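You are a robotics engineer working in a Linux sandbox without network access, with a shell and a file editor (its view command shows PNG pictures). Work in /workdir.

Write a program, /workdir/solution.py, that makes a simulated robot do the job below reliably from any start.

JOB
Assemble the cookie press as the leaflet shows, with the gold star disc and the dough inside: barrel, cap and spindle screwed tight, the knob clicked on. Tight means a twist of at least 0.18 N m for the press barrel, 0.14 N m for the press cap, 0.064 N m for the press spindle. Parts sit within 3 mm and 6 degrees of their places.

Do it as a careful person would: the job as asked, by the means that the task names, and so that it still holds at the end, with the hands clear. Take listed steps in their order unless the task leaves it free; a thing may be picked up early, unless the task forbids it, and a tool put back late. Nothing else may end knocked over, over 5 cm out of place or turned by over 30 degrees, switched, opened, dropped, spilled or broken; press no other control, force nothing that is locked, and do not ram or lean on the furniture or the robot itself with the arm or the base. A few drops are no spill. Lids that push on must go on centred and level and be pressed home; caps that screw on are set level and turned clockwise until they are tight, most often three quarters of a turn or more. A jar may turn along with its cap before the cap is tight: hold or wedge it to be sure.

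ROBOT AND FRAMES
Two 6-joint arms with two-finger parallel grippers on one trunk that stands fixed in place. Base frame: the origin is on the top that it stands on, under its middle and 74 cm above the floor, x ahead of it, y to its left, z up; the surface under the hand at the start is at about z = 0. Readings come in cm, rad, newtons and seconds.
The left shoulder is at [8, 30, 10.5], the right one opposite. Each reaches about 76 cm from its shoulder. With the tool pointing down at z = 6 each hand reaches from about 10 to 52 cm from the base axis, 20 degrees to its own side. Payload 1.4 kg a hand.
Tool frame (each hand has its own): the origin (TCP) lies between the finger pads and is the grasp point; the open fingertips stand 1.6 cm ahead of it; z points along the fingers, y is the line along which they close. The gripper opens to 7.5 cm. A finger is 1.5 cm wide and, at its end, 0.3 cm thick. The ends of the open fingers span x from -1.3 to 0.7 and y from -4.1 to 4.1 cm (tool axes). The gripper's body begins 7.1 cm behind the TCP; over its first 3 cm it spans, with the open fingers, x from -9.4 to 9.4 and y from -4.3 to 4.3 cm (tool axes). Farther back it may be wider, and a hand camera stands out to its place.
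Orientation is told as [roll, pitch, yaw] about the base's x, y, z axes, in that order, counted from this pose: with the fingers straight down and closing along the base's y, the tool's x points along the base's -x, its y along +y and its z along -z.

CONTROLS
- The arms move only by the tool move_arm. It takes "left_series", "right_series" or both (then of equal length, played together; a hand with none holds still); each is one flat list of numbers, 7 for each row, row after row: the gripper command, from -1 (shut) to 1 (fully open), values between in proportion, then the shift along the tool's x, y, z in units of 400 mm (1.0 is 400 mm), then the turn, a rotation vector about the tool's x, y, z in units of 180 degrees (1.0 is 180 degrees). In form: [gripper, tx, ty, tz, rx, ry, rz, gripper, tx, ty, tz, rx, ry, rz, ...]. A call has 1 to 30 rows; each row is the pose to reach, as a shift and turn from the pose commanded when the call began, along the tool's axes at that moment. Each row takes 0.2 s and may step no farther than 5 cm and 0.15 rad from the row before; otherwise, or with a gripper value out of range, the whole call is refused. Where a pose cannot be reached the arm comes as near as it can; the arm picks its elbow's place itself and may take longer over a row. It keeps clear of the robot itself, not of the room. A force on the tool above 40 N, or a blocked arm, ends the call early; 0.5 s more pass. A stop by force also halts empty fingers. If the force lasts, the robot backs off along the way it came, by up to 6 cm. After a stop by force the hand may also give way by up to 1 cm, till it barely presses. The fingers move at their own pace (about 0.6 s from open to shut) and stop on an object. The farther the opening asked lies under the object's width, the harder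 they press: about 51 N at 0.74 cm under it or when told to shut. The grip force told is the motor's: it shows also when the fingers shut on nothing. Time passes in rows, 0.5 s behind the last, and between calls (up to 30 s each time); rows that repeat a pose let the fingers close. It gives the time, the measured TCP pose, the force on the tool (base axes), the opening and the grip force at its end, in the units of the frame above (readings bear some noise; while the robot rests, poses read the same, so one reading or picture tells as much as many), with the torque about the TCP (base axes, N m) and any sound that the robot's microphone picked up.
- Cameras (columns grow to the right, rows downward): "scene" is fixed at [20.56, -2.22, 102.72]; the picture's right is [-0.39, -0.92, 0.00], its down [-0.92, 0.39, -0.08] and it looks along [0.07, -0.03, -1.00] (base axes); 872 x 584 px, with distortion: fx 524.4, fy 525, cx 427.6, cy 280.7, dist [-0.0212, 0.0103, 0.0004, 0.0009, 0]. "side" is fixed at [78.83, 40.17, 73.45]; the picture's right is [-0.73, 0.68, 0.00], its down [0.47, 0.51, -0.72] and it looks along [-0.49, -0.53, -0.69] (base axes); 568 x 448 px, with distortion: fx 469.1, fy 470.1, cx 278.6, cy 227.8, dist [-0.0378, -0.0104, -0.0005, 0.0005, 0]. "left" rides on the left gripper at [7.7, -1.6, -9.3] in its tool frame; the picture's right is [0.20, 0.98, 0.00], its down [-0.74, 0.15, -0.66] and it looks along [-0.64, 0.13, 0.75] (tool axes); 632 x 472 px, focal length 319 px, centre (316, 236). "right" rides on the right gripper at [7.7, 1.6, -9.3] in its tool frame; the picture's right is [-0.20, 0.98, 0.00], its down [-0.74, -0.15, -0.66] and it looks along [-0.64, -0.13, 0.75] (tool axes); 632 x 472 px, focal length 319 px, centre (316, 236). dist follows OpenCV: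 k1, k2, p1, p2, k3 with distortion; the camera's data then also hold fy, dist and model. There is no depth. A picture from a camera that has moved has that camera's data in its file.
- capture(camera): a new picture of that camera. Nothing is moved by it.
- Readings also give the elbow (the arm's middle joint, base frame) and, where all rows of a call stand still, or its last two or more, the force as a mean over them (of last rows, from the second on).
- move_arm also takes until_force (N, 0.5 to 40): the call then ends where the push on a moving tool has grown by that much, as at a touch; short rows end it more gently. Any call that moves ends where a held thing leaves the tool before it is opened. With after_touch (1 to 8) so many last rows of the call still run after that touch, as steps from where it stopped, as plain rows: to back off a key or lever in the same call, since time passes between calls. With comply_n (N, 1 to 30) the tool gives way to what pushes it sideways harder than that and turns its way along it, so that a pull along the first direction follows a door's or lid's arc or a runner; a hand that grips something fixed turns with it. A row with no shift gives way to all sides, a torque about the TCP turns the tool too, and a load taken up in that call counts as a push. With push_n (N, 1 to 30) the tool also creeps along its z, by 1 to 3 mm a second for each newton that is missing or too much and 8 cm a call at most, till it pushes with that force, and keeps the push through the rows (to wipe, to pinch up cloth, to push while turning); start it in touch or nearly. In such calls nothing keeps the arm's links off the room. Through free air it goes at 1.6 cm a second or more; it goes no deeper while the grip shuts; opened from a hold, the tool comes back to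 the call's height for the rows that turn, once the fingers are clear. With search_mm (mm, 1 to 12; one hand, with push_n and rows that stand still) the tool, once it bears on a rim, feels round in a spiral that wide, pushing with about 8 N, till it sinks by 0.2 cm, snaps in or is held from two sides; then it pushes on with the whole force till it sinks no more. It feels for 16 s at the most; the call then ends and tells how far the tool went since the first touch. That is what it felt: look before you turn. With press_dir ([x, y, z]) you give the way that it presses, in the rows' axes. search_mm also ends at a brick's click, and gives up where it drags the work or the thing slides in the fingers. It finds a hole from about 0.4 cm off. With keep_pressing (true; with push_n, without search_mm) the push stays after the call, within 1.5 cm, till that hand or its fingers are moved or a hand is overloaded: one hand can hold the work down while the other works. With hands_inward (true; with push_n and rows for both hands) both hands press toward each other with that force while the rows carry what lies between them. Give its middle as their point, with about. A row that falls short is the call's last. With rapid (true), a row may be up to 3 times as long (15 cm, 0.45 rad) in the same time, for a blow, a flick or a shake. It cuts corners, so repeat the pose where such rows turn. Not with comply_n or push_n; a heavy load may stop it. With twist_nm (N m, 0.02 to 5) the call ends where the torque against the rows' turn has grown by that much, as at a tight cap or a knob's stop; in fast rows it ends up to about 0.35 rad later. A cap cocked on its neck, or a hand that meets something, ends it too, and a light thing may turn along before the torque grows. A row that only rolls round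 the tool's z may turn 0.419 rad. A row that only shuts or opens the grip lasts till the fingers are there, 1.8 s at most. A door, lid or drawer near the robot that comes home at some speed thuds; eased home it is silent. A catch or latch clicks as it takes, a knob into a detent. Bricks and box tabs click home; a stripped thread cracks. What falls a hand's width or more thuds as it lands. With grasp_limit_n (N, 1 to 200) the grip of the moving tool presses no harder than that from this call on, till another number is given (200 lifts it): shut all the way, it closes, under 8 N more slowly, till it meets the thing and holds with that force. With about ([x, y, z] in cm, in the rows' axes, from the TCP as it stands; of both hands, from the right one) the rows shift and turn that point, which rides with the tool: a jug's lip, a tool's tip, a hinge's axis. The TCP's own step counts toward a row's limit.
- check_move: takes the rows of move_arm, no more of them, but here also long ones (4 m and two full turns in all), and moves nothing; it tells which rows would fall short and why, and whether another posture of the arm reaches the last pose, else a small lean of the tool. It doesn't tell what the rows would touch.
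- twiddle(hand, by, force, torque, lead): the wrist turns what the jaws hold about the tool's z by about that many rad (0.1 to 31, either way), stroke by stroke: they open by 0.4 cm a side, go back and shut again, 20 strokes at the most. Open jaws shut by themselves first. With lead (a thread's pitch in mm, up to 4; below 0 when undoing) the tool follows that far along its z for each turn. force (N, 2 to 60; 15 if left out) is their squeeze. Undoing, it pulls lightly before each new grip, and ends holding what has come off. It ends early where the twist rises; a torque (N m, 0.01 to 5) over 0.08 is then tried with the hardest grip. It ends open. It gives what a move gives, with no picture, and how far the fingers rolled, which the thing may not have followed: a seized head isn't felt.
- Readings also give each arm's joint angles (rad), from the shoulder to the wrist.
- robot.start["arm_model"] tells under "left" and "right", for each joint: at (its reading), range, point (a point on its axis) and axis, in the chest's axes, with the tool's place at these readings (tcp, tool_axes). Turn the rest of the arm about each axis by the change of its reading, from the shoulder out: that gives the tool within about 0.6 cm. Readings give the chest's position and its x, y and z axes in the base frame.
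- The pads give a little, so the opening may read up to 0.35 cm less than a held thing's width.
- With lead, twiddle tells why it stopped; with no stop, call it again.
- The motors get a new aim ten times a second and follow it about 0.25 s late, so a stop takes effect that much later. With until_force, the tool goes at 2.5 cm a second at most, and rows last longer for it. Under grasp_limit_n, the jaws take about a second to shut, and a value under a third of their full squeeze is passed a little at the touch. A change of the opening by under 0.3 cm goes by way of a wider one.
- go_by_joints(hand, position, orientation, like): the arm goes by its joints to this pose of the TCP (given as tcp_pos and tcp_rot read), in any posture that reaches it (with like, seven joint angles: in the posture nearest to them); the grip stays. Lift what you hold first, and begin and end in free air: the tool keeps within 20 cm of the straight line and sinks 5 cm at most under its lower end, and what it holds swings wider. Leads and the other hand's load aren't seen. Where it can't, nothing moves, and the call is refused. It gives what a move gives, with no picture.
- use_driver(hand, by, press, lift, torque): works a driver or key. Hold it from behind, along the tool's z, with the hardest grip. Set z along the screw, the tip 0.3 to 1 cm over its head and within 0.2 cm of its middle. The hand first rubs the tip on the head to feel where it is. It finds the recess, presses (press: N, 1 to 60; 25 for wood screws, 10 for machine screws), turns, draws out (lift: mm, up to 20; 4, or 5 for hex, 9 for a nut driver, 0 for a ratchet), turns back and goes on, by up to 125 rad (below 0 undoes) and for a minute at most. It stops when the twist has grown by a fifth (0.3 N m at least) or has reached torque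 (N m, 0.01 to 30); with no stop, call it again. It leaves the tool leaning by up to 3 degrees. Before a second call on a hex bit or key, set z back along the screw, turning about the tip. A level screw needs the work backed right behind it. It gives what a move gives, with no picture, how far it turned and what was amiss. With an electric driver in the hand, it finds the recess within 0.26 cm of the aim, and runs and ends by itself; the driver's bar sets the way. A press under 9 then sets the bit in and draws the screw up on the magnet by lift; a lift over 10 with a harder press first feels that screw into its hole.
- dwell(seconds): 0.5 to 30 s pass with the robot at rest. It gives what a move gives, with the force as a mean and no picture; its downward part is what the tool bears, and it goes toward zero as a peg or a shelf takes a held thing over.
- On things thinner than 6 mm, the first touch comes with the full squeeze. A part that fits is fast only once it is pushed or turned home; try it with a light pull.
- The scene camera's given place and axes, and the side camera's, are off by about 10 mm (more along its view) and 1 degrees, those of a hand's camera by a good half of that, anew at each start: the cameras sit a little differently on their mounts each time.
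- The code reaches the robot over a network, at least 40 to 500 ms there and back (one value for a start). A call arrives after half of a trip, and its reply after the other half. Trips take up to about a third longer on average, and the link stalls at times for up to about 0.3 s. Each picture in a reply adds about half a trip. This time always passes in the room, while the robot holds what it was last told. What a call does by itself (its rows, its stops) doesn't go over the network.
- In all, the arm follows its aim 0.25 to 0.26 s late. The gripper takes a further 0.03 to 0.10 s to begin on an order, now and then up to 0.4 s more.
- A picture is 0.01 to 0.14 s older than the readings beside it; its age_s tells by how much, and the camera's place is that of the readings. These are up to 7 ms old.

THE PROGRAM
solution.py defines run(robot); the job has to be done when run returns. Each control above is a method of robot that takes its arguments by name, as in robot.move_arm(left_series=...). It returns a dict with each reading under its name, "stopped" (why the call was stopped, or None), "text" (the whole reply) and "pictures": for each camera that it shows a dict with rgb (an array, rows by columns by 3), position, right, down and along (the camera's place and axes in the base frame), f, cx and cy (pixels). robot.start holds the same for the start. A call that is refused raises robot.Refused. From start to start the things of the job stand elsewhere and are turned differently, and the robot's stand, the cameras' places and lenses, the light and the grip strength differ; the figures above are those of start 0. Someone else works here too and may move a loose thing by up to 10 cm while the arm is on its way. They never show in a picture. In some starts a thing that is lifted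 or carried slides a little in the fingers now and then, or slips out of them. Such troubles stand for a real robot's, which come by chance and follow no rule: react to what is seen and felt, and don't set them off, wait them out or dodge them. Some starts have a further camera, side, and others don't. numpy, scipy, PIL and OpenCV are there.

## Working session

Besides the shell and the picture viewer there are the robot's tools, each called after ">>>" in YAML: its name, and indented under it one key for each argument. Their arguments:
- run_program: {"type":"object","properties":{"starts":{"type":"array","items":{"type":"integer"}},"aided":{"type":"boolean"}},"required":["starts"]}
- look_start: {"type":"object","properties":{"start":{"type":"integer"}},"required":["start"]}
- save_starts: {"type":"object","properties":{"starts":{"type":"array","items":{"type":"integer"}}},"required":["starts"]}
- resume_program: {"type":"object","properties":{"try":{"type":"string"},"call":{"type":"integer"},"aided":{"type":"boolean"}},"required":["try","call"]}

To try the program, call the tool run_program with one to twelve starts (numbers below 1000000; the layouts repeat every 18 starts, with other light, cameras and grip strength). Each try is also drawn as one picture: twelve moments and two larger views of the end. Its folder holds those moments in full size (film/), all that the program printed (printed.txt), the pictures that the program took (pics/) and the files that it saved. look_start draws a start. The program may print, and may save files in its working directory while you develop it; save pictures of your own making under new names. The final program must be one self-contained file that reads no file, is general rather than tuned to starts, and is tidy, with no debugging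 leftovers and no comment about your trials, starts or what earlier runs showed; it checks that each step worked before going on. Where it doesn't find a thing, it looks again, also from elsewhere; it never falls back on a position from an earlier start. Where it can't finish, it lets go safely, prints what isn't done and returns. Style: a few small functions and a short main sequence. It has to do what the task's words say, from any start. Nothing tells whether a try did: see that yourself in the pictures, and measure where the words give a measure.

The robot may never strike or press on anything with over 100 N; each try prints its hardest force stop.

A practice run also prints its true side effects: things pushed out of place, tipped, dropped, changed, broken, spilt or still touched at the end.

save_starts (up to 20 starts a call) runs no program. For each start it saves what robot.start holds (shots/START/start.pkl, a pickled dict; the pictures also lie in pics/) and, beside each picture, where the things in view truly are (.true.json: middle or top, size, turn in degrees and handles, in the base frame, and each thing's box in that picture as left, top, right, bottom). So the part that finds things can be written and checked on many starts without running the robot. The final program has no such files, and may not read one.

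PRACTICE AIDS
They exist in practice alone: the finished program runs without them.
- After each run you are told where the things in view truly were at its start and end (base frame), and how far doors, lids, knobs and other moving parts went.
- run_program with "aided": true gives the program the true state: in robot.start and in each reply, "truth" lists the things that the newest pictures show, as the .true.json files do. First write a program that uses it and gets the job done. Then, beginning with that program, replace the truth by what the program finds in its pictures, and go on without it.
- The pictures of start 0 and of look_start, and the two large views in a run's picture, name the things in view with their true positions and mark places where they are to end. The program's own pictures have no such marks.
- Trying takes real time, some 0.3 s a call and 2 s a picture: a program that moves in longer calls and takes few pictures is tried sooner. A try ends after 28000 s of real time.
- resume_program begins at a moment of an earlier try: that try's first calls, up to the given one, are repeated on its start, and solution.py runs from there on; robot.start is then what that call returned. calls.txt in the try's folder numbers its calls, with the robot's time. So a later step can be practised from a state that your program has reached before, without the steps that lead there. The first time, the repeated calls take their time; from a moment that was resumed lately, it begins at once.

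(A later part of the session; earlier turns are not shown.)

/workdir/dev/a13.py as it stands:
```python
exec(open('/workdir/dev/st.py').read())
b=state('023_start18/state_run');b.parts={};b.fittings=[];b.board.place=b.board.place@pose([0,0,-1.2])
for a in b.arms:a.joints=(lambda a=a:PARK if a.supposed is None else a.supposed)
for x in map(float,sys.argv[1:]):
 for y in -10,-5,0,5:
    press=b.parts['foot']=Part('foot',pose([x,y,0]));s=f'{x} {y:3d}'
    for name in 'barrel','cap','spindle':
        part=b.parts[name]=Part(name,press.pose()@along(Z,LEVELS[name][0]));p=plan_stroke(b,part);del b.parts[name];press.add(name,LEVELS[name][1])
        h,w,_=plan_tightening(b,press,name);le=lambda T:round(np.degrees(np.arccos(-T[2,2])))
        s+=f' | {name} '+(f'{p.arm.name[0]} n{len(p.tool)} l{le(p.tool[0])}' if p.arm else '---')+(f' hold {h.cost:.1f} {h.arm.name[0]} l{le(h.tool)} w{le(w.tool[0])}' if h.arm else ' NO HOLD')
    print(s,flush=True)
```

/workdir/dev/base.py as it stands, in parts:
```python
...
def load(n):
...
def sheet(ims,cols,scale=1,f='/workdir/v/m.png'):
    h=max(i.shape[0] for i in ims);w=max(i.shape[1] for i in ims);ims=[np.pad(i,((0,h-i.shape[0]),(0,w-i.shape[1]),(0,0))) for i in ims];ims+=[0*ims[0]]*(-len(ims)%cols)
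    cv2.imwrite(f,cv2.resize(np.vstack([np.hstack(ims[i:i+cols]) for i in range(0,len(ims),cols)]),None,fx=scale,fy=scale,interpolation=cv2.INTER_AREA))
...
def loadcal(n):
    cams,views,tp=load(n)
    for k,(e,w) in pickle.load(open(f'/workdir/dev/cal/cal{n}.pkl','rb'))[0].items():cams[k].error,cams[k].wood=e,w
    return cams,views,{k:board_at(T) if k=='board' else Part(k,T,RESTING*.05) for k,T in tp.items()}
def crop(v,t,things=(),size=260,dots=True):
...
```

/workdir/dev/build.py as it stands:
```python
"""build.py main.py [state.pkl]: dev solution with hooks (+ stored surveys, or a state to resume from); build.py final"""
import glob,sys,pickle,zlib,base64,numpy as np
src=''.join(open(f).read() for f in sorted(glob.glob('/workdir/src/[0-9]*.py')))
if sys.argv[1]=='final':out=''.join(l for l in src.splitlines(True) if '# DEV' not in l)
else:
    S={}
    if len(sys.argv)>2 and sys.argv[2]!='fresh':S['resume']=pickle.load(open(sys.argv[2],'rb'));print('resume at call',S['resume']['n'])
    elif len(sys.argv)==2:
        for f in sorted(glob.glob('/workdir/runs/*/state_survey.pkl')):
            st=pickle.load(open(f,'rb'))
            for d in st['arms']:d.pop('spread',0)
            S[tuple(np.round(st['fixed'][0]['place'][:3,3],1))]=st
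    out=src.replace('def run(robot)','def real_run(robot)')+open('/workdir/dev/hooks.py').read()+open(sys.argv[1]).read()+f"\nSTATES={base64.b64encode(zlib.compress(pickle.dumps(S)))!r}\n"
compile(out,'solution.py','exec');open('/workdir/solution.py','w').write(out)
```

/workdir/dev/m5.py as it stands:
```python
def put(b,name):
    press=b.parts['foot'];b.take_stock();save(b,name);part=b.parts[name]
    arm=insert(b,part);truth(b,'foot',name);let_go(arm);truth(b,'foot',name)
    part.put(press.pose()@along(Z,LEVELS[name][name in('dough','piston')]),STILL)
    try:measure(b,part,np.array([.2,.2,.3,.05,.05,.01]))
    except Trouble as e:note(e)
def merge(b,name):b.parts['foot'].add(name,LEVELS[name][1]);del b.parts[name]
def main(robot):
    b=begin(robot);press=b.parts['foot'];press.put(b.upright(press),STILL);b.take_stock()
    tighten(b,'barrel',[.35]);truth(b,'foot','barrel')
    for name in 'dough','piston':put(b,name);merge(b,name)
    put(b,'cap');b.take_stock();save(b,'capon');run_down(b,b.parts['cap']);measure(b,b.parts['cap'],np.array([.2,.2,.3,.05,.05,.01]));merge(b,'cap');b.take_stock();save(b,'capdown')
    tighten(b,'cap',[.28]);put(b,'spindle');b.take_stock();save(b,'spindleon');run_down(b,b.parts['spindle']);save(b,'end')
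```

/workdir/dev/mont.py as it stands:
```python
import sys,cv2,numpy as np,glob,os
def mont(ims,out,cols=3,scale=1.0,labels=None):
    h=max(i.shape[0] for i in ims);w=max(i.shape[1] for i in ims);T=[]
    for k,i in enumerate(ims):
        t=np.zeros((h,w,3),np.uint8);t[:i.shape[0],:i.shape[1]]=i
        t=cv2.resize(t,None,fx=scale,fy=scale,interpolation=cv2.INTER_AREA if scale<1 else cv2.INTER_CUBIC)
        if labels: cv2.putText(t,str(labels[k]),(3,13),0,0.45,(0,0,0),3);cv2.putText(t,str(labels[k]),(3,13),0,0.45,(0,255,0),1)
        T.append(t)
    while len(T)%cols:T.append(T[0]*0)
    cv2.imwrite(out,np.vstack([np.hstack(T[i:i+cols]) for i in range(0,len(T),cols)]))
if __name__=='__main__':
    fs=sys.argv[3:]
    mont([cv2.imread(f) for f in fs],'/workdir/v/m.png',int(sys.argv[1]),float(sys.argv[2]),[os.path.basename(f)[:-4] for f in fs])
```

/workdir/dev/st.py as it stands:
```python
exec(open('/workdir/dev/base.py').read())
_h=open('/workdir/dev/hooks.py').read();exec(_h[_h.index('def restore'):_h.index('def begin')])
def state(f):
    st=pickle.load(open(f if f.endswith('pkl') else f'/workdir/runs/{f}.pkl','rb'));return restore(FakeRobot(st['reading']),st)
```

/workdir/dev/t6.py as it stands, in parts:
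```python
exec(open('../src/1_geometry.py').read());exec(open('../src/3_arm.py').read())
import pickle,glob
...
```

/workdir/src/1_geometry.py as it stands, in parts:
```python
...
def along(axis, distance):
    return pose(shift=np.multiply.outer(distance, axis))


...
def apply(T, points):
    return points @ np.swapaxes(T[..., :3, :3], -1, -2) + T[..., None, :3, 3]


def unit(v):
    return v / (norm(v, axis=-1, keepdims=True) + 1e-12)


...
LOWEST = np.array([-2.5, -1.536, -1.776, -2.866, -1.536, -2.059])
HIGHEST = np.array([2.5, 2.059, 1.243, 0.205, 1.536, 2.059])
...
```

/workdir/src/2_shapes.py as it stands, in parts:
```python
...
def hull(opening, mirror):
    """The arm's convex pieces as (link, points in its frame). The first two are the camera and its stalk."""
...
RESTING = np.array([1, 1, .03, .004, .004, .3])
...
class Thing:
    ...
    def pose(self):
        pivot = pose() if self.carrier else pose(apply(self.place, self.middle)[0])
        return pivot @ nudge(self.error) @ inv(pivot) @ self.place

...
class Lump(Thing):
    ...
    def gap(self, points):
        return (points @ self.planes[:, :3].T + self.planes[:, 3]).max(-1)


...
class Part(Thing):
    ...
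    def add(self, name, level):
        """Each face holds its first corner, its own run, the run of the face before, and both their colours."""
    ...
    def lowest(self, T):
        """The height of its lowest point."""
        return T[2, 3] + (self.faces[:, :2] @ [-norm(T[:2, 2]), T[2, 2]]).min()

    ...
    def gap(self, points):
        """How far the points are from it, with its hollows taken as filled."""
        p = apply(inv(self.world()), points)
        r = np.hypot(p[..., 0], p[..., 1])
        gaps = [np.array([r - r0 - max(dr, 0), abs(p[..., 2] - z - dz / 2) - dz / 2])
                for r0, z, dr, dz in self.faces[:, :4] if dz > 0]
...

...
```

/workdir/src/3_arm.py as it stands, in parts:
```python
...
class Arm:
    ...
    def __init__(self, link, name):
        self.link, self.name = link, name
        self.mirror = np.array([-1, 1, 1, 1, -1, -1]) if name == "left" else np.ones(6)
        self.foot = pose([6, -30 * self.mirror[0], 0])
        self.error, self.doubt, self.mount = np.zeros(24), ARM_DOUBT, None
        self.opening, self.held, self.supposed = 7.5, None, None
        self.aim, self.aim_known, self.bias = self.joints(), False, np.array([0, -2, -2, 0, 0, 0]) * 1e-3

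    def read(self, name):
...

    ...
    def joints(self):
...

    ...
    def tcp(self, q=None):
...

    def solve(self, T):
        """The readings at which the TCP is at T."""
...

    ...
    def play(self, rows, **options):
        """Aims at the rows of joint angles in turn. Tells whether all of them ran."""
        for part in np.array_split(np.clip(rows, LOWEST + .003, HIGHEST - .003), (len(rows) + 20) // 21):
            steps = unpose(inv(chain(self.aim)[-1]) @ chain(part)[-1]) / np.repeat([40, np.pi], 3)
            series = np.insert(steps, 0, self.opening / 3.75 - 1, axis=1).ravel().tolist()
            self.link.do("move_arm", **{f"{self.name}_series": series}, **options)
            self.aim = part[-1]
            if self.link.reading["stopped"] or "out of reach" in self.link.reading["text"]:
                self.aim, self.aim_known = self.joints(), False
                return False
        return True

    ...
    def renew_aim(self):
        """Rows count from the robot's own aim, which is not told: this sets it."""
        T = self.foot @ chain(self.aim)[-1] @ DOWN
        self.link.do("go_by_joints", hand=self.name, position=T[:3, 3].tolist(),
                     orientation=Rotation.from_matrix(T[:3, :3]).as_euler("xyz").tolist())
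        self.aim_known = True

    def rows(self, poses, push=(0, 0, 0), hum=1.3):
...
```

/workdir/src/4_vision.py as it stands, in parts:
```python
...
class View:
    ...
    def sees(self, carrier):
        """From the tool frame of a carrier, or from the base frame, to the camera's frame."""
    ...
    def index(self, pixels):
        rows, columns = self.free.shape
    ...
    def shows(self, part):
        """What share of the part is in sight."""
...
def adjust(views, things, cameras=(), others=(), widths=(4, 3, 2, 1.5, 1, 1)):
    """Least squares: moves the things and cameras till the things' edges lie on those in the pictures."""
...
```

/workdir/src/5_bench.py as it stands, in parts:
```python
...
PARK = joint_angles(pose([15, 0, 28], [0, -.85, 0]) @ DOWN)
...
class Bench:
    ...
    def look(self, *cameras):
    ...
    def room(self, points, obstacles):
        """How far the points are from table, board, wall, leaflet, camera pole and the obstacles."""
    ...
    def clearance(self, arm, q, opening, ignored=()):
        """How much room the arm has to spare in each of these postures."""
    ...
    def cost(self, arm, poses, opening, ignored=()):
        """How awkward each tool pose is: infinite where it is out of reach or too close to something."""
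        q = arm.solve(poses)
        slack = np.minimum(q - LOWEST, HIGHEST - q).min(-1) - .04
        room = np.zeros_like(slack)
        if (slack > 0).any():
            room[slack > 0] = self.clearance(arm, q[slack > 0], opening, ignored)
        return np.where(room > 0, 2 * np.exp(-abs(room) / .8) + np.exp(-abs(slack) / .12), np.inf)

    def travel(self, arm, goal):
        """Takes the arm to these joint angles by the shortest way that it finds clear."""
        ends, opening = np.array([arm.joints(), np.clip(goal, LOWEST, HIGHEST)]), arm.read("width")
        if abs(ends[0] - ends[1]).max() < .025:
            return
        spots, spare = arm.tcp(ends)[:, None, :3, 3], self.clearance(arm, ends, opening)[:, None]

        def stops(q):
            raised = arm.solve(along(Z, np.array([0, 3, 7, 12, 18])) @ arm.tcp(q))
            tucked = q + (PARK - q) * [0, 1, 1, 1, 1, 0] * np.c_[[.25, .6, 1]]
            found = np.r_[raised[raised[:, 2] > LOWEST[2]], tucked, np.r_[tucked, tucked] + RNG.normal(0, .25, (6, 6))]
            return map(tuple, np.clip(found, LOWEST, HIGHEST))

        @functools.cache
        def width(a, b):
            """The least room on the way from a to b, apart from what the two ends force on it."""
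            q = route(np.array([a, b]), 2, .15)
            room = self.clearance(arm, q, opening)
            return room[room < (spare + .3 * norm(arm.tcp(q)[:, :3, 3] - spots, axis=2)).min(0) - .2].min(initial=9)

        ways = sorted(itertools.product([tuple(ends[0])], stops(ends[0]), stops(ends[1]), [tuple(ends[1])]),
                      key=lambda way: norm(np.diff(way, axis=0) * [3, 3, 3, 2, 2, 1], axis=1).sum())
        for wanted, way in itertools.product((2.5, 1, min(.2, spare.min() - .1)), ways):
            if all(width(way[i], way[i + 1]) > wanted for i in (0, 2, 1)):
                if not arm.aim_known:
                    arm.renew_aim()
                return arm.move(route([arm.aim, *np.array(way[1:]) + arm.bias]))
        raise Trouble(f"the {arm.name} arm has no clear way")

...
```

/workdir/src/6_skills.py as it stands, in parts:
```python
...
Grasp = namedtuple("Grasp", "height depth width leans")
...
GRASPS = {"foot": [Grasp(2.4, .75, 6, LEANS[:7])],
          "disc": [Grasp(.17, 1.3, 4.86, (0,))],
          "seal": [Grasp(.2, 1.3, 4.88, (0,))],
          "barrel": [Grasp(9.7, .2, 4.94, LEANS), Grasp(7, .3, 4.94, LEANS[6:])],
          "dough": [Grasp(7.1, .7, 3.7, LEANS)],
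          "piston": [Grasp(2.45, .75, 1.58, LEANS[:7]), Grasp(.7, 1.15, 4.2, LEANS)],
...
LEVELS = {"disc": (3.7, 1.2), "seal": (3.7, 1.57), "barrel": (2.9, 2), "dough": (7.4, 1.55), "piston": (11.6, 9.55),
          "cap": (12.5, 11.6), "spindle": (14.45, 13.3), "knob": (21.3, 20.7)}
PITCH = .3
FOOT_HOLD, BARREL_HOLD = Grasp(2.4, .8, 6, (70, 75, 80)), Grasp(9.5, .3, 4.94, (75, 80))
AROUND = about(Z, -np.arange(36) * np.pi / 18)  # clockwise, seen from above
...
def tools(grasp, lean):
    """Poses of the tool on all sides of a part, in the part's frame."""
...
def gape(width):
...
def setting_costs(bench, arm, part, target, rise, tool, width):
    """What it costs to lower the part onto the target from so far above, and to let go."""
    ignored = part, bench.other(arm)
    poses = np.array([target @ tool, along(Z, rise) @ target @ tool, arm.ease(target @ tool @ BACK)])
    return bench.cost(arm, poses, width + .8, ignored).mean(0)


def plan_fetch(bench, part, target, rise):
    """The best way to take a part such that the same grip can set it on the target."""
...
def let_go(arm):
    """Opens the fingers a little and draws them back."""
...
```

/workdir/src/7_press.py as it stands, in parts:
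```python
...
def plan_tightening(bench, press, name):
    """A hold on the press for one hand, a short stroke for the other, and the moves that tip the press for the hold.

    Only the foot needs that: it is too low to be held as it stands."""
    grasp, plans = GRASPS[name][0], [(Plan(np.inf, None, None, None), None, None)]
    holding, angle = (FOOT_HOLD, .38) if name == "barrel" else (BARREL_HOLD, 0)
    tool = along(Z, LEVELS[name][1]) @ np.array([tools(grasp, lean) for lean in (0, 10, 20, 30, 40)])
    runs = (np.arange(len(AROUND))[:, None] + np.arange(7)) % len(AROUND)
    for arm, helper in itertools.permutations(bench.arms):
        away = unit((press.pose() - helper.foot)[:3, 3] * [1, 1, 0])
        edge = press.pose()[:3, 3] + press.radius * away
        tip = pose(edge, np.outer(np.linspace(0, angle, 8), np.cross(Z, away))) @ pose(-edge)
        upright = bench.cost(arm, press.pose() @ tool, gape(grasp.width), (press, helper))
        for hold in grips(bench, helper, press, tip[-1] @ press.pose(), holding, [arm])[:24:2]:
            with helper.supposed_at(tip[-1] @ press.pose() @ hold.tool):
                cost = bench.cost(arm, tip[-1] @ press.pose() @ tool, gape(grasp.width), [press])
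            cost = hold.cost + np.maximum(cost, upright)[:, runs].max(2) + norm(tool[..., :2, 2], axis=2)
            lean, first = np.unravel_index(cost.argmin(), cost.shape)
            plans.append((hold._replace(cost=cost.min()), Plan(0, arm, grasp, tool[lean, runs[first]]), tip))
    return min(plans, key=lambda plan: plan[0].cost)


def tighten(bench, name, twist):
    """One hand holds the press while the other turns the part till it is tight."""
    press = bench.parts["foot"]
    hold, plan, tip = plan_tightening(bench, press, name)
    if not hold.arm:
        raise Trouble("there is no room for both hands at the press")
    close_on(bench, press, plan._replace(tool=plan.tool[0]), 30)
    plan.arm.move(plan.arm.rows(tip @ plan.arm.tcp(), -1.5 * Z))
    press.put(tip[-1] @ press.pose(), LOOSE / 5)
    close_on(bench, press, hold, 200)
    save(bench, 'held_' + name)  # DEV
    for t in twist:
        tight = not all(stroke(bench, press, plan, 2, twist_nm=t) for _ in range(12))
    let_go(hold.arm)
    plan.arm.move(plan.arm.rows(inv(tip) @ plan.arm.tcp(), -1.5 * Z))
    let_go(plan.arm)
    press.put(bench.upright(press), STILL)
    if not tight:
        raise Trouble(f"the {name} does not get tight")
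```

```bash
cd /workdir && python3 - <<'EOF'
p='/workdir/src/6_skills.py';s=open(p).read()
s=s.replace('''FOOT_HOLD, BARREL_HOLD = Grasp(2.4, .8, 6, (70, 75, 80)), Grasp(9.5, .3, 4.94, (75, 80))''','''HOLD = Grasp(2.4, .8, 6, (70, 75, 80))''')
open(p,'w').write(s)
p='/workdir/src/7_press.py';s=open(p).read()
s=s.replace('''    holding, angle = (FOOT_HOLD, .38) if name == "barrel" else (BARREL_HOLD, 0)
''','').replace('np.linspace(0, angle, 8)','np.linspace(0, .38, 8)').replace('holding, [arm]','HOLD, [arm]').replace("(0, 10, 20, 30, 40)])","(0, 10, 20, 30)])")
s=s.replace('''    """A hold on the press for one hand, a short stroke for the other, and the moves that tip the press for the hold.

    Only the foot needs that: it is too low to be held as it stands."""''','''    """A hold on the foot for one hand, a short stroke for the other, and the moves that tip the press on its edge.

    Standing upright, it leaves no room for both hands."""''')
open(p,'w').write(s)
EOF
export OMP_NUM_THREADS=1 OPENBLAS_NUM_THREADS=1; time (python3 dev/a13.py 15 18 21 > /tmp/o1 & python3 dev/a13.py 24 30 34 >/tmp/o2; wait); cat /tmp/o1 /tmp/o2; python3 dev/build.py dev/m5.py runs/023_start18/state_run.pkl
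```

```text
15.0 -10 | barrel r n25 l0 hold 2.3 r l80 w30 | cap r n25 l0 hold 1.9 l l80 w0 | spindle l n6 l30 hold 1.1 l l70 w20
15.0  -5 | barrel r n17 l20 hold 2.0 r l80 w30 | cap r n15 l20 hold 1.6 r l80 w20 | spindle r n10 l20 hold 0.8 r l70 w30
15.0   0 | barrel r n9 l0 hold 1.9 r l80 w30 | cap r n8 l0 hold 1.3 l l80 w10 | spindle r n9 l20 hold 0.7 r l70 w20
15.0   5 | barrel l n16 l20 hold 1.6 r l80 w30 | cap l n15 l20 hold 1.3 r l80 w20 | spindle l n9 l20 hold 0.6 r l70 w20
18.0 -10 | barrel r n26 l0 hold 1.3 l l80 w0 | cap r n26 l0 hold 1.0 l l80 w0 | spindle r n9 l20 hold 0.8 r l70 w30
18.0  -5 | barrel r n25 l0 hold 1.5 l l80 w20 | cap r n25 l0 hold 1.0 l l80 w0 | spindle r n10 l20 hold 0.6 l l70 w20
18.0   0 | barrel r n24 l0 hold 1.4 l l80 w0 | cap r n24 l0 hold 1.1 l l80 w0 | spindle r n8 l20 hold 0.6 r l70 w30
18.0   5 | barrel l n25 l0 hold 1.5 r l80 w30 | cap l n25 l0 hold 1.0 r l80 w20 | spindle l n10 l20 hold 0.6 r l70 w20
21.0 -10 | barrel r n25 l0 hold 1.2 l l80 w0 | cap r n25 l0 hold 1.0 l l80 w0 | spindle r n10 l20 hold 0.8 r l70 w30
21.0  -5 | barrel r n24 l0 hold 1.4 l l80 w10 | cap r n24 l0 hold 1.0 l l80 w0 | spindle r n10 l20 hold 0.7 l l70 w20
21.0   0 | barrel r n25 l0 hold 1.3 l l80 w0 | cap r n25 l0 hold 1.0 l l80 w0 | spindle r n9 l20 hold 0.6 l l70 w20
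21.0   5 | barrel l n24 l0 hold 1.1 r l80 w0 | cap l n24 l0 hold 0.9 r l80 w0 | spindle l n12 l30 hold 0.6 r l75 w20
24.0 -10 | barrel r n25 l0 hold 1.3 l l80 w0 | cap r n25 l0 hold 1.1 l l80 w0 | spindle r n12 l30 hold 0.7 l l70 w30
24.0  -5 | barrel r n25 l0 hold 1.3 l l80 w0 | cap r n25 l0 hold 1.0 l l80 w0 | spindle r n12 l30 hold 0.7 l l75 w20
24.0   0 | barrel r n24 l0 hold 1.4 l l80 w10 | cap r n21 l10 hold 1.0 l l80 w0 | spindle r n9 l20 hold 0.6 l l75 w30
24.0   5 | barrel l n25 l0 hold 1.1 r l80 w0 | cap l n25 l0 hold 0.9 r l80 w0 | spindle l n12 l30 hold 0.6 r l75 w30
30.0 -10 | barrel r n24 l0 hold 1.3 l l80 w10 | cap r n24 l0 hold 1.2 l l80 w10 | spindle r n13 l30 hold 0.7 l l75 w30
30.0  -5 | barrel r n25 l0 hold 1.2 l l80 w0 | cap r n22 l10 hold 1.0 l l80 w10 | spindle r n14 l40 hold 0.7 l l75 w30
30.0   0 | barrel r n22 l10 hold 1.2 r l80 w0 | cap r n17 l10 hold 1.2 r l80 w10 | spindle r n13 l40 hold 0.7 r l75 w30
30.0   5 | barrel l n24 l0 hold 1.2 r l80 w0 | cap l n20 l10 hold 1.0 r l80 w0 | spindle l n12 l30 hold 0.6 r l75 w30
34.0 -10 | barrel r n25 l0 hold 1.9 l l75 w10 | cap r n25 l0 hold 1.7 l l75 w10 | spindle r n14 l40 hold 0.7 l l75 w30
34.0  -5 | barrel r n22 l10 hold 1.5 l l80 w10 | cap r n19 l10 hold 1.3 l l80 w10 | spindle r n13 l40 hold 0.7 l l75 w30
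34.0   0 | barrel r n18 l10 hold 1.5 r l80 w10 | cap r n16 l20 hold 1.4 l l80 w20 | spindle r n14 l50 hold 0.7 r l75 w30
34.0   5 | barrel l n21 l10 hold 1.4 r l80 w10 | cap l n17 l10 hold 1.3 r l80 w10 | spindle l n13 l40 hold 0.7 r l75 w30
resume at call 286
real	0m43.636s
user	1m18.039s
sys	0m3.560s
```

>>> resume_program:
  try: "023_start18"
  call: 286
  aided: true

```text
start 18: the program ran to its end; ended at 663 s after 43 calls; force stops 0; side effects: none; picture: runs/026_start18/film.png
truly, at the start (base frame, cm): press foot ring middle [22.1, -13.2, 1.7], turned -160.0 degrees; star disc middle [30.5, 13.2, 2.8], turned -90.0 degrees; sealing ring middle [38.5, 11.7, 2.8], turned -90.0 degrees; dough roll middle [36.0, -18.3, 5.2], turned 89.0 degrees; press piston middle [47.1, -3.3, 2.8], turned -122.0 degrees; press barrel middle [46.6, 6.0, 6.7], turned -138.0 degrees; press cap middle [47.3, -13.4, 2.7], turned -4.0 degrees; press spindle middle [46.3, -25.1, 2.1], turned -44.0 degrees; press knob middle [32.6, -3.3, 2.6], turned 131.0 degrees; slit disc middle [30.5, 21.2, 2.8], turned -90.0 degrees; cookie press board middle [43.0, -1.8, 2.1], turned -90.0 degrees; leaflet middle [71.0, -4.3, 13.3], turned -91.0 degrees
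truly, at the end (base frame, cm): press foot ring middle [16.4, -8.1, 1.7], turned 69.0 degrees; dough roll middle [36.0, -18.3, 5.2], turned 89.0 degrees; press piston middle [47.1, -3.3, 2.8], turned -122.0 degrees; press barrel middle [16.4, -8.1, 7.5], turned 95.0 degrees; press cap middle [47.3, -13.4, 2.7], turned -4.0 degrees; press spindle middle [46.3, -25.1, 2.1], turned -44.0 degrees; press knob middle [32.6, -3.3, 2.6], turned 131.0 degrees; slit disc middle [30.5, 21.2, 2.8], turned -90.0 degrees; cookie press board middle [43.0, -1.8, 2.1], turned -90.0 degrees
py", line 1260, in do
    _do(self,control,**k);DEV['n']+=1;r=self.reading
    ~~~^^^^^^^^^^^^^^^^^^
  File "solution.py", line 335, in do
    self.reading = getattr(self.robot, control)(**arguments)
                   ~~~~~~~~~~~~~~~~~~~~~~~~~~~~^^^^^^^^^^^^^
           ~~~~~~~~~~~~^^
Refused: it found no way there; nothing moved

took 127 calls 328
```

```bash
cd /workdir && grep -v '^  \[' runs/026_start18/notes.txt | cut -c1-300 | head -40; python3 - <<'EOF'
import pickle
L=pickle.load(open('/workdir/runs/026_start18/log.pkl','rb'))
for n,c,k,r in L:
    if 'twist_nm' in k:print(r['text'])
print(L[-1][3]['text'])
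EOF
```

```text
[291 11s] close_on foot right 0 lean 10.00 h 9.70 [15.14 -4.7   6.5 ]
[295 20s] refit 1.27 foot [-0.14  0.13 -0.05] ax [-0.   -0.01 -0.  ]
[300 33s]  width 4.82 miss [ 0.02 -0.02  0.02] bias [-1.97 -2.99 -1.61  2.3  -0.75  4.54]
[301 37s] close_on foot left 2.71 lean 80.00 h 2.40 [15.66 -7.21  7.4 ]
[305 52s] refit 1.35 foot [ 0.07 -0.73 -0.18] ax [-0.02  0.03  0.01]
[311 81s]  width 5.83 miss [-0.11  0.08  0.02] bias [-2.72 -2.83 -2.29 -0.3   1.18 -0.54]
[312 83s] SAVED held_barrel
[316 89s] refit 1.01 foot [-0.01  0.21  0.07] ax [ 0.01 -0.01 -0.  ]
[320 108s] ODD {'stopped': 'stopped in row 8 (right hand): the torque grew by the amount asked; the commanded pose is now the measured one'}
[320 108s] stroke 0.04 F [-0.7  0.7  0.1] off [-0.07 -0.12  0.  ] turned 0.08 w 4.86
[322 111s] TRUE foot [16.2, -6.3, 2.9] t20 y67; barrel [16.8, -8.2, 8.3] t20 y94; cap [47.3, -13.4, 2.7] t0 y-4; spindle [46.3, -25.1, 2.1] t83 y-44;
[328 126s] TRUE foot [16.4, -8.1, 1.7] t0 y69; barrel [16.4, -8.1, 7.5] t0 y95;
[328 127s] Traceback (most recent call last):
  File "solution.py", line 1325, in run
    try:main(robot)
        ~~~~^^^^^^^
  File "solution.py", line 1338, in main
    for name in 'dough','piston':put(b,name);merge(b,name)
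                                 ~~~^^^^^^^^
  File "solution.py", line 1329, in put
    press=b.parts['foot'];b.take_stock();save(b,name);part=b.parts[name]
                          ~~~~~~~~~~~~^^
  File "solution.py", line 820, in take_stock
    self.travel(arm, PARK)
    ~~~~~~~~~~~^^^^^^^^^^^
  File "solution.py", line 921, in travel
    arm.renew_aim()
    ~~~~~~~~~~~~~^^
  File "solution.py", line 416, in renew_aim
    self.link.do("go_by_joints", hand=self.name, position=T[:3, 3].tolist(),
    ~~~~~~~~~~~~^^^^^^^^^^^^^^^^^^^^^^^^^^^^^^^^^^^^^^^^^^^^^^^^^^^^^^^^^^^^
                 orientation=Rotation.from_matrix(T[:3, :3]).as_euler("xyz").tolist())
                 ^^^^^^^^^^^^^^^^^^^^^^^^^^^^^^^^^^^^^^^^^^^^^^^^^^^^^^^^^^^^^^^^^^^^^
  File "solution.py", line 1260, in do
    _do(self,control,**k);DEV['n']+=1;r=self.reading
    ~~~^^^^^^^^^^^^^^^^^^
  File "solution.py", line 335, in do
    self.reading = getattr(self.robot, control)(**arguments)
                   ~~~~~~~~~~~~~~~~~~~~~~~~~~~~^^^^^^^^^^^^^
clock: 653.6
left_tcp_pos: [15.3, -7.61, 5.69]
left_tcp_rot: [0.045, -1.114, -1.466]
left_wrist_force: [0.5, -0.6, 0.6]
left_wrist_torque: [-0.01, -0.01, 0.01]
left_width: 5.83
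left_gripper_force: 50.6
left_joint angles: [1.29, -0.07, 0.0, 2.599, -0.497, 1.459, -0.079]
left_elbow: [6.42, 29.92, 36.7]
right_tcp_pos: [16.04, -8.77, 13.42]
right_tcp_rot: [0.167, -0.564, 1.325]
right_wrist_force: [-0.7, 0.7, 0.1]
right_wrist_torque: [0.03, 0.0, 0.04]
right_width: 4.86
right_gripper_force: 50.5
right_joint angles: [0.937, -0.433, 0.0, 2.175, 0.929, 1.21, -0.347]
right_elbow: [0.45, -37.19, 34.54]
right joints allow a turn about the tool's z of: [2.618, -1.745]
chest position: [0.01, -0.02, 10.51]
chest axes: [[1.0, 0.0, 0.0], [0.0, 1.0, 0.0], [0.0, 0.0, 1.0]]
stopped in row 8 (right hand): the torque grew by the amount asked; the commanded pose is now the measured one
clock: 662.9
left_tcp_pos: [14.47, -3.2, 7.01]
left_tcp_rot: [0.042, -1.073, -1.484]
left_wrist_force: [-0.2, -0.4, -1.1]
left_wrist_torque: [0.12, 0.0, -0.07]
left_width: 6.97
left_gripper_force: 0.0
left_joint angles: [1.26, -0.311, 0.0, 2.677, -0.291, 1.415, -0.108]
left_elbow: [4.1, 35.94, 35.55]
right_tcp_pos: [14.7, -6.17, 16.92]
right_tcp_rot: [-0.01, -0.175, 1.379]
right_wrist_force: [-0.6, -2.3, -2.7]
right_wrist_torque: [-0.01, -0.05, 0.02]
right_width: 5.94
right_gripper_force: 0.0
right_joint angles: [1.236, -0.052, 0.0, 1.684, 1.335, 1.557, -0.141]
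right_elbow: [6.11, -29.52, 36.79]
right joints allow a turn about the tool's z of: [0.0, -0.524]
chest position: [0.01, -0.02, 10.51]
chest axes: [[1.0, 0.0, 0.0], [0.0, 1.0, 0.0], [0.0, 0.0, 1.0]]
```

```bash
cd /workdir && cat > dev/tr.py <<'EOF'
"""tr.py run state from to : calibrated tcp per call"""
exec(open('/workdir/dev/st.py').read())
run=sys.argv[1];b=state(sorted(glob.glob(f'/workdir/runs/{run}/state_*.pkl'))[0] if sys.argv[2]=='-' else sys.argv[2])
for n,c,k,r in pickle.load(open(f'/workdir/runs/{run}/log.pkl','rb')):
    if int(sys.argv[3])<=n<=int(sys.argv[4]) and c!='dwell':
        b.link.reading=r;a=b.arms['left_series' in k or k.get('hand')=='left'];T=a.tcp()
        print(n,a.name[0],len(k.get(a.name+'_series',[]))//7,T[:3,3],T[:3,2],'q',a.joints(),'w',a.read('width'),'F',a.read('wrist_force'),'T',a.read('wrist_torque'),(r['stopped'] or '')[:70])
EOF
python3 dev/tr.py 026_start18 - 299 330
```

```text
299 r 15 [14.96 -4.74 11.82] [ 0.    0.18 -0.98] q [ 1.25 -0.05  0.05 -0.26  0.06  0.2 ] w 6.75 F [-0.2  0.6 -0.4] T [ 0.01  0.01 -0.01] 
300 r 1 [14.99 -4.74 11.82] [ 0.    0.18 -0.98] q [ 1.25 -0.05  0.05 -0.26  0.06  0.2 ] w 4.82 F [ 0.8 -0.4 -0.6] T [ 0.   -0.01 -0.01] 
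301 r 9 [16.18 -9.41 12.3 ] [-0.08  0.51 -0.85] q [ 0.93 -0.43  0.37 -0.41  0.39  0.43] w 4.82 F [-0.6  0.4 -0.9] T [-0.01 -0.03 -0.02] 
302 l 1 [20.01 30.3  27.15] [ 0.73 -0.02 -0.68] q [ 0.   -0.83 -0.01 -0.04 -0.01 -0.  ] w 7.46 F [ 0.6 -0.7  1.1] T [-0.01 -0.05  0.03] 
303 l 19 [14.71 -1.39  6.98] [ 0.15 -0.84 -0.51] q [-1.26 -0.36  0.84 -1.57 -0.12 -0.08] w 7.46 F [-0.6  0.6  1.9] T [ 0.05  0.04 -0.01] 
306 l 4 [14.97 -3.13  5.61] [ 0.15 -0.85 -0.5 ] q [-1.27 -0.24  0.84 -1.72 -0.12 -0.08] w 7.46 F [ 0.8 -1.5  0.1] T [ 0.08  0.03 -0.04] 
307 l 18 [15.31 -5.8   4.16] [ 0.14 -0.86 -0.5 ] q [-1.29 -0.07  0.79 -1.83 -0.11 -0.08] w 7.46 F [-0.3  2.1 -2.3] T [-0.06  0.01 -0.05] 
308 l 15 [15.22 -5.87  4.03] [ 0.14 -0.85 -0.5 ] q [-1.29 -0.07  0.78 -1.83 -0.1  -0.08] w 7.46 F [0.  0.7 1.8] T [0.03 0.04 0.05] 
309 l 15 [15.16 -5.73  3.96] [ 0.14 -0.85 -0.5 ] q [-1.29 -0.07  0.79 -1.83 -0.11 -0.08] w 7.46 F [ 0.9  0.8 -0.2] T [ 0.02  0.06 -0.03] 
310 l 15 [15.23 -5.73  3.93] [ 0.14 -0.85 -0.5 ] q [-1.29 -0.07  0.79 -1.83 -0.1  -0.08] w 7.46 F [ 0.6 -0.4 -1. ] T [-0.02 -0.02  0.  ] 
311 l 1 [15.29 -5.74  3.94] [ 0.15 -0.85 -0.5 ] q [-1.29 -0.07  0.79 -1.83 -0.1  -0.08] w 5.83 F [ 0.2 -1.1 -0.1] T [-0.04  0.    0.06] 
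313 r 1 [16.13 -9.4  12.31] [-0.08  0.51 -0.85] q [ 0.93 -0.43  0.37 -0.41  0.39  0.43] w 6.74 F [-0.3 -0.1  1. ] T [-0.01  0.04  0.  ] 
314 r 2 [16.12 -9.6  12.19] [-0.07  0.5  -0.86] q [ 0.94 -0.44  0.37 -0.41  0.37  0.43] w 6.74 F [0.6 1.4 0. ] T [-0.03 -0.07 -0.01] 
317 r 15 [16.11 -9.56 12.4 ] [-0.07  0.5  -0.86] q [ 0.94 -0.44  0.37 -0.4   0.37  0.43] w 6.74 F [-0.3 -0.7 -0.2] T [ 0.03 -0.01 -0.01] 
318 r 1 [16.08 -9.55 12.4 ] [-0.07  0.5  -0.86] q [ 0.94 -0.44  0.37 -0.4   0.37  0.43] w 4.85 F [-0.3 -0.5  0.1] T [ 0.01  0.03 -0.01] 
319 r 4 [16.08 -9.54 12.38] [-0.07  0.5  -0.86] q [ 0.94 -0.43  0.36 -0.4   0.37  0.43] w 4.85 F [0.3 0.1 1.1] T [-0.03 -0.01 -0.02] 
320 r 15 [15.98 -9.65 12.41] [-0.06  0.5  -0.87] q [ 0.94 -0.43  0.36 -0.4   0.36  0.35] w 4.86 F [-0.7  0.7  0.1] T [0.03 0.   0.04] stopped in row 8 (right hand): the torque grew by the amount asked; th
321 r 2 [16.02 -9.65 12.4 ] [-0.07  0.5  -0.87] q [ 0.93 -0.43  0.36 -0.4   0.36  0.35] w 4.86 F [-0.8 -0.8 -0.1] T [ 0.04 -0.09  0.07] 
323 l 1 [15.07 -5.78  3.92] [ 0.13 -0.85 -0.5 ] q [-1.29 -0.07  0.79 -1.83 -0.11 -0.08] w 6.97 F [-0.3 -0.1  0.9] T [-0.01  0.03  0.01] 
324 l 6 [14.43 -2.35  6.51] [ 0.12 -0.86 -0.49] q [-1.26 -0.31  0.85 -1.66 -0.15 -0.09] w 6.97 F [ 1.4 -2.1 -2. ] T [-0.07  0.04 -0.02] 
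325 r 9 [15.05 -7.06 12.2 ] [ 0.02  0.1  -0.99] q [ 1.24 -0.06  0.05 -0.17  0.01  0.14] w 4.86 F [ 2.9 -6.4  2.2] T [0.3  0.21 0.08] 
326 r 1 [15.04 -6.98 12.17] [ 0.03  0.09 -1.  ] q [ 1.24 -0.05  0.05 -0.17  0.01  0.13] w 5.93 F [ 2.  -4.8  0.8] T [0.18 0.1  0.09] 
327 r 7 [15.01 -7.31 16.48] [ 0.02  0.09 -1.  ] q [ 1.24 -0.05 -0.13  0.    0.02  0.14] w 5.94 F [-0.6 -2.3 -2.7] T [-0.01 -0.05  0.02] 
```

```bash
cd /workdir && python3 - <<'EOF'
def sub(p,*pairs):
    p='/workdir/src/'+p;s=open(p).read()
    for a,b in zip(pairs[::2],pairs[1::2]):
        assert a in s,a
        s=s.replace(a,b)
    open(p,'w').write(s)
open('/workdir/dev/sub.py','w').write('''def sub(p,*pairs):
    import glob
    p=glob.glob(f'/workdir/src/{p}*.py')[0] if isinstance(p,int) else p;s=open(p).read()
    for a,b in zip(pairs[::2],pairs[1::2]):
        assert a in s,a
        s=s.replace(a,b)
    open(p,'w').write(s)
def between(p,a,b,new):
    import glob
    p=glob.glob(f'/workdir/src/{p}*.py')[0] if isinstance(p,int) else p;s=open(p).read()
    i=s.index(a);j=s.index(b,i) if b else len(s)
    open(p,'w').write(s[:i]+new+s[j:])
''')
sub('3_arm.py','self.aim, self.aim_known, self.bias = self.joints(), False, np','self.aim, self.bias = self.joints(), np',
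'self.aim, self.aim_known = self.joints(), False','self.aim = self.joints()','''        self.aim_known = True
''','')
sub('5_bench.py','''                if not arm.aim_known:
                    arm.renew_aim()
''','','''            self.travel(arm, PARK)
        views = self.look(*self.fixed)''','''            self.travel(arm, PARK)
            arm.renew_aim()
        views = self.look(*self.fixed)''')
sub('7_press.py','''    let_go(hold.arm)
''','''    let_go(hold.arm)
    bench.travel(hold.arm, PARK)
''')
EOF
sed -i 's/\[.35\]/[.45]/' dev/m5.py; python3 dev/build.py dev/m5.py runs/023_start18/state_run.pkl
```

```text
resume at call 286
```

>>> resume_program:
  try: "023_start18"
  call: 286
  aided: true

```text
start 18: the program ran to its end; ended at 690 s after 60 calls; force stops 0; side effects: press dough is still touched; picture: runs/027_start18/film.png
truly, at the start (base frame, cm): press foot ring middle [22.1, -13.2, 1.7], turned -160.0 degrees; star disc middle [30.5, 13.2, 2.8], turned -90.0 degrees; sealing ring middle [38.5, 11.7, 2.8], turned -90.0 degrees; dough roll middle [36.0, -18.3, 5.2], turned 89.0 degrees; press piston middle [47.1, -3.3, 2.8], turned -122.0 degrees; press barrel middle [46.6, 6.0, 6.7], turned -138.0 degrees; press cap middle [47.3, -13.4, 2.7], turned -4.0 degrees; press spindle middle [46.3, -25.1, 2.1], turned -44.0 degrees; press knob middle [32.6, -3.3, 2.6], turned 131.0 degrees; slit disc middle [30.5, 21.2, 2.8], turned -90.0 degrees; cookie press board middle [43.0, -1.8, 2.1], turned -90.0 degrees; leaflet middle [71.0, -4.3, 13.3], turned -91.0 degrees
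truly, at the end (base frame, cm): press foot ring middle [15.8, -5.5, 1.7], turned 67.0 degrees; star disc middle [15.6, -5.6, 1.4], turned 22.0 degrees; sealing ring middle [15.8, -5.6, 1.8], turned -152.0 degrees; dough roll middle [36.0, -18.3, 6.9], turned 89.0 degrees; press piston middle [47.1, -3.3, 2.8], turned -122.0 degrees; press barrel middle [15.8, -5.5, 7.5], turned 91.0 degrees; press cap middle [47.3, -13.4, 2.7], turned -4.0 degrees; press spindle middle [46.3, -25.1, 2.1], turned -44.0 degrees; press knob middle [32.6, -3.3, 2.6], turned 131.0 degrees; cookie press board middle [43.0, -1.8, 2.1], turned -90.0 degrees; slit disc middle [30.5, 21.2, 2.8], turned -90.0 degrees; leaflet middle [71.0, -4.3, 13.3], turned -91.0 degrees
n main
    for name in 'dough','piston':put(b,name);merge(b,name)
                                 ~~~^^^^^^^^
  File "solution.py", line 1329, in put
    arm=insert(b,part);truth(b,'foot',name);let_go(arm);truth(b,'foot',name)
  File "solution.py", line 1131, in insert
    spin = carry_over(bench, arm, target, rise)
  File "solution.py", line 1061, in carry_over
    raise Trouble(f"the {part.name} can't be set there as it is held")
<run_path>.Trouble: the dough can't be set there as it is held

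took 147 calls 346
```

```bash
cd /workdir && python3 - <<'EOF'
exec(open('dev/sub.py').read())
sub(5,'''slack = np.minimum(q - LOWEST, HIGHEST - q).min(-1) - .04''','''slack = np.minimum(q - LOWEST, HIGHEST - q).min(-1) - .02''',
'''np.exp(-abs(slack) / .12), np.inf)''','''5 * np.exp(-abs(slack) / .07), np.inf)''')
sub(6,'''    return bench.cost(arm, poses, width + .8, ignored).mean(0)''','''    return bench.cost(arm, poses, width + .8, ignored).max(0)''')
EOF
grep SAVED runs/027_start18/notes.txt; grep -v '^  \[' runs/027_start18/notes.txt | cut -c1-200 | sed -n 8,22p
sed -i "s/^    b=begin(robot).*/    b=begin(robot);press=b.parts['foot']/; /tighten(b,'barrel'/d" dev/m5.py; python3 dev/build.py dev/m5.py runs/027_start18/state_dough.pkl
cat > dev/a14.py <<'EOF'
exec(open('/workdir/dev/st.py').read())
def note(*a,**k):print(*a)
b=state('027_start18/state_dough');press=b.parts['foot']
for name in 'dough','piston','cap','spindle','knob':
    level=LEVELS[name][0];print(name);plan_fetch(b,b.parts[name],press.pose()@along(Z,level),press.height+1.2-level);press.add(name,LEVELS[name][1]);del b.parts[name]
EOF
python3 dev/a14.py
```

```text
[311 66s] SAVED held_barrel
[336 129s] SAVED dough
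[315 72s] refit 1.01 foot [-0.06  0.22  0.08] ax [ 0.01 -0.01 -0.  ]
[319 92s] ODD {'stopped': 'stopped in row 11 (right hand): the torque grew by the amount asked; the commanded pose is now the measured one'}
[319 92s] stroke -0.02 F [-0.2  0.6 -1.4] off [-0.33 -0.1  -0.04] turned 0.15 w 4.81
[321 96s] TRUE foot [16.0, -6.3, 2.8] t20 y66; barrel [16.6, -8.1, 8.3] t20 y91; cap [47.3, -13.4, 2.7] t0 y-4; spindle [46.3, -25.1, 2.1] t83 y-44;
[328 119s] TRUE foot [15.8, -5.5, 1.7] t0 y67; barrel [15.8, -5.5, 7.5] t0 y91;
[336 129s] SAVED dough
[336 131s] close_on dough right 1.00 lean 15.00 h 7.10 [ 34.79 -18.21   5.19]
[340 136s] refit 1.00 dough [-0.05  0.    0.  ] ax [-0. -0. -0.]
[343 143s]  width 3.63 miss [ 0.04 -0.02 -0.05] bias [-0.63 -1.49 -3.14  0.27  0.09 -2.26]
[346 147s] refit 0.82 dough [-0.78 -0.02  1.34] ax [ 0.21 -0.   -0.03]
[346 147s] Traceback (most recent call last):
  File "solution.py", line 1324, in run
    try:main(robot)
        ~~~~^^^^^^^
  File "solution.py", line 1337, in main
resume at call 336
dough
plan right 0 0 inf
plan right 0 15 1.6470464980840898
plan right 0 -15 inf
plan right 0 25 1.911582262469114
plan right 0 -30 2.783613948501088
plan right 0 35 2.1788315135353624
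plan right 0 50 2.456344377218895
plan right 0 65 2.7384558043962013
plan left 0 -30 3.626000394506599
plan left 0 35 2.1733983506610066
plan left 0 50 2.4266563638547236
plan left 0 65 2.6781787859104504
piston
plan right 0 0 3.4849876246089964
plan right 0 15 inf
plan right 0 -15 inf
plan right 0 25 inf
plan right 0 -30 inf
plan right 0 35 inf
plan right 0 50 inf
plan right 1 0 inf
plan right 1 15 inf
plan right 1 -15 inf
plan right 1 -30 inf
plan left 0 -15 inf
plan left 0 25 inf
plan left 0 -30 inf
plan left 0 35 inf
plan left 0 50 inf
plan left 1 0 inf
plan left 1 15 inf
plan left 1 -15 inf
plan left 1 -30 inf
cap
plan right 0 0 3.8283669695677034
plan right 0 15 2.032707362701257
plan right 0 -15 2.555145474625497
plan right 0 -30 2.409511594115258
plan right 1 0 4.467598518592565
plan right 1 15 1.8834069694120712
plan right 1 -15 4.347564348585649
plan right 1 -30 2.91628979726833
plan left 0 -30 5.441739352914045
plan left 1 -30 5.442725676400819
spindle
knob
plan right 0 0 inf
plan right 0 15 inf
plan right 0 -15 inf
plan right 0 25 3.833558207261368
plan right 0 -30 inf
plan right 0 35 2.8392454188652083
plan right 0 50 2.842121522342513
plan left 0 0 inf
plan left 0 15 inf
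plan left 0 -15 inf
plan left 0 25 3.7722484609590876
plan left 0 -30 3.894363676717352
plan left 0 35 1.4291589202127364
plan left 0 50 1.7029137148308724
```

```bash
cd /workdir && python3 dev/mont.py 3 1.3 runs/027_start18/fit_0340_dough.jpg runs/027_start18/fit_0346_dough.jpg; cat > dev/a15.py <<'EOF'
exec(open('/workdir/dev/st.py').read())
b=state('027_start18/state_dough');part=b.parts['spindle'];print(part.pose(),part.lowest(part.pose()))
for n in 'dough','piston','cap':del b.parts[n]
arm=b.arms[0];g=GRASPS['spindle'][0]
for lean in 35,50,65,80,95,-50,-65,-80:
    tool=tools(g,lean);T=part.pose()@tool;q=arm.solve(T);sl=np.minimum(q-LOWEST,HIGHEST-q).min(1);room=b.clearance(arm,q,gape(g.width),(part,));i=np.where(sl>0,room,-9).argmax()
    hand=np.vstack([p for _,p in hull(gape(g.width),1)[:7]])
    print(lean,sl[i].round(2),room[i].round(2),part.gap(apply(T[0],hand)).min().round(2),T[i,:3,2])
EOF
python3 dev/a15.py
```

```text
[[ -0.08   0.72  -0.68  48.11]
 [ -0.09  -0.69  -0.72 -22.12]
 [ -0.99  -0.     0.12   1.66]
 [  0.     0.     0.     1.  ]] 1.1659157919266234
35 0.07 -3.08 0.89 [ 0.93  0.2  -0.3 ]
50 0.02 -1.83 0.89 [ 0.82  0.01 -0.57]
65 0.12 -1.41 0.89 [ 0.88 -0.31 -0.36]
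80 0.09 -2.64 0.89 [ 0.81 -0.56 -0.19]
95 -0.46 0.28 0.89 [-0.14 -0.15 -0.98]
-50 1.05 0.15 0.89 [ 0.37  0.39 -0.84]
-65 0.81 0.23 0.89 [ 0.21  0.22 -0.95]
-80 0.54 0.38 0.89 [ 0.04  0.04 -1.  ]
```

View /workdir/v/m.png

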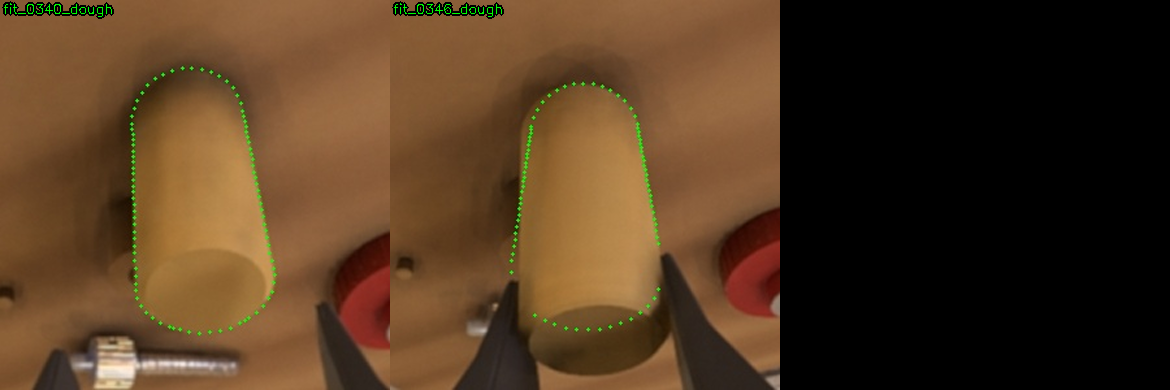

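```bash
cd /workdir && cat > dev/a16.py <<'EOF'
exec(open('/workdir/dev/base.py').read())
ims=[]
for name in 'dough','knob':
  L=[]
  for n in 18,19,21,23,31,24:
    cams,views,P=loadcal(n);p=P[name];p.doubt=RESTING*.3;vs=[v for v in views if v.shows(p)>.99 and isinstance(v.camera,Arm)];adjust(vs,[p],others=list(P.values()))
    for v in vs:
        T=v.sees(None)@p.pose();L.append((norm(T[:3,3])*(.4+abs(unit(T[:3,3])@T[:3,2])),n,v,p))
  L.sort(key=lambda x:x[0])
  for d,n,v,p in L[:4]:
    q=copy.copy(p);adjust([v],[q]);ims+=[crop(v,q,size=300,dots=False),crop(v,q,size=300)]
sheet(ims,4)
EOF
python3 dev/a16.py
```

```text
(no output)
```

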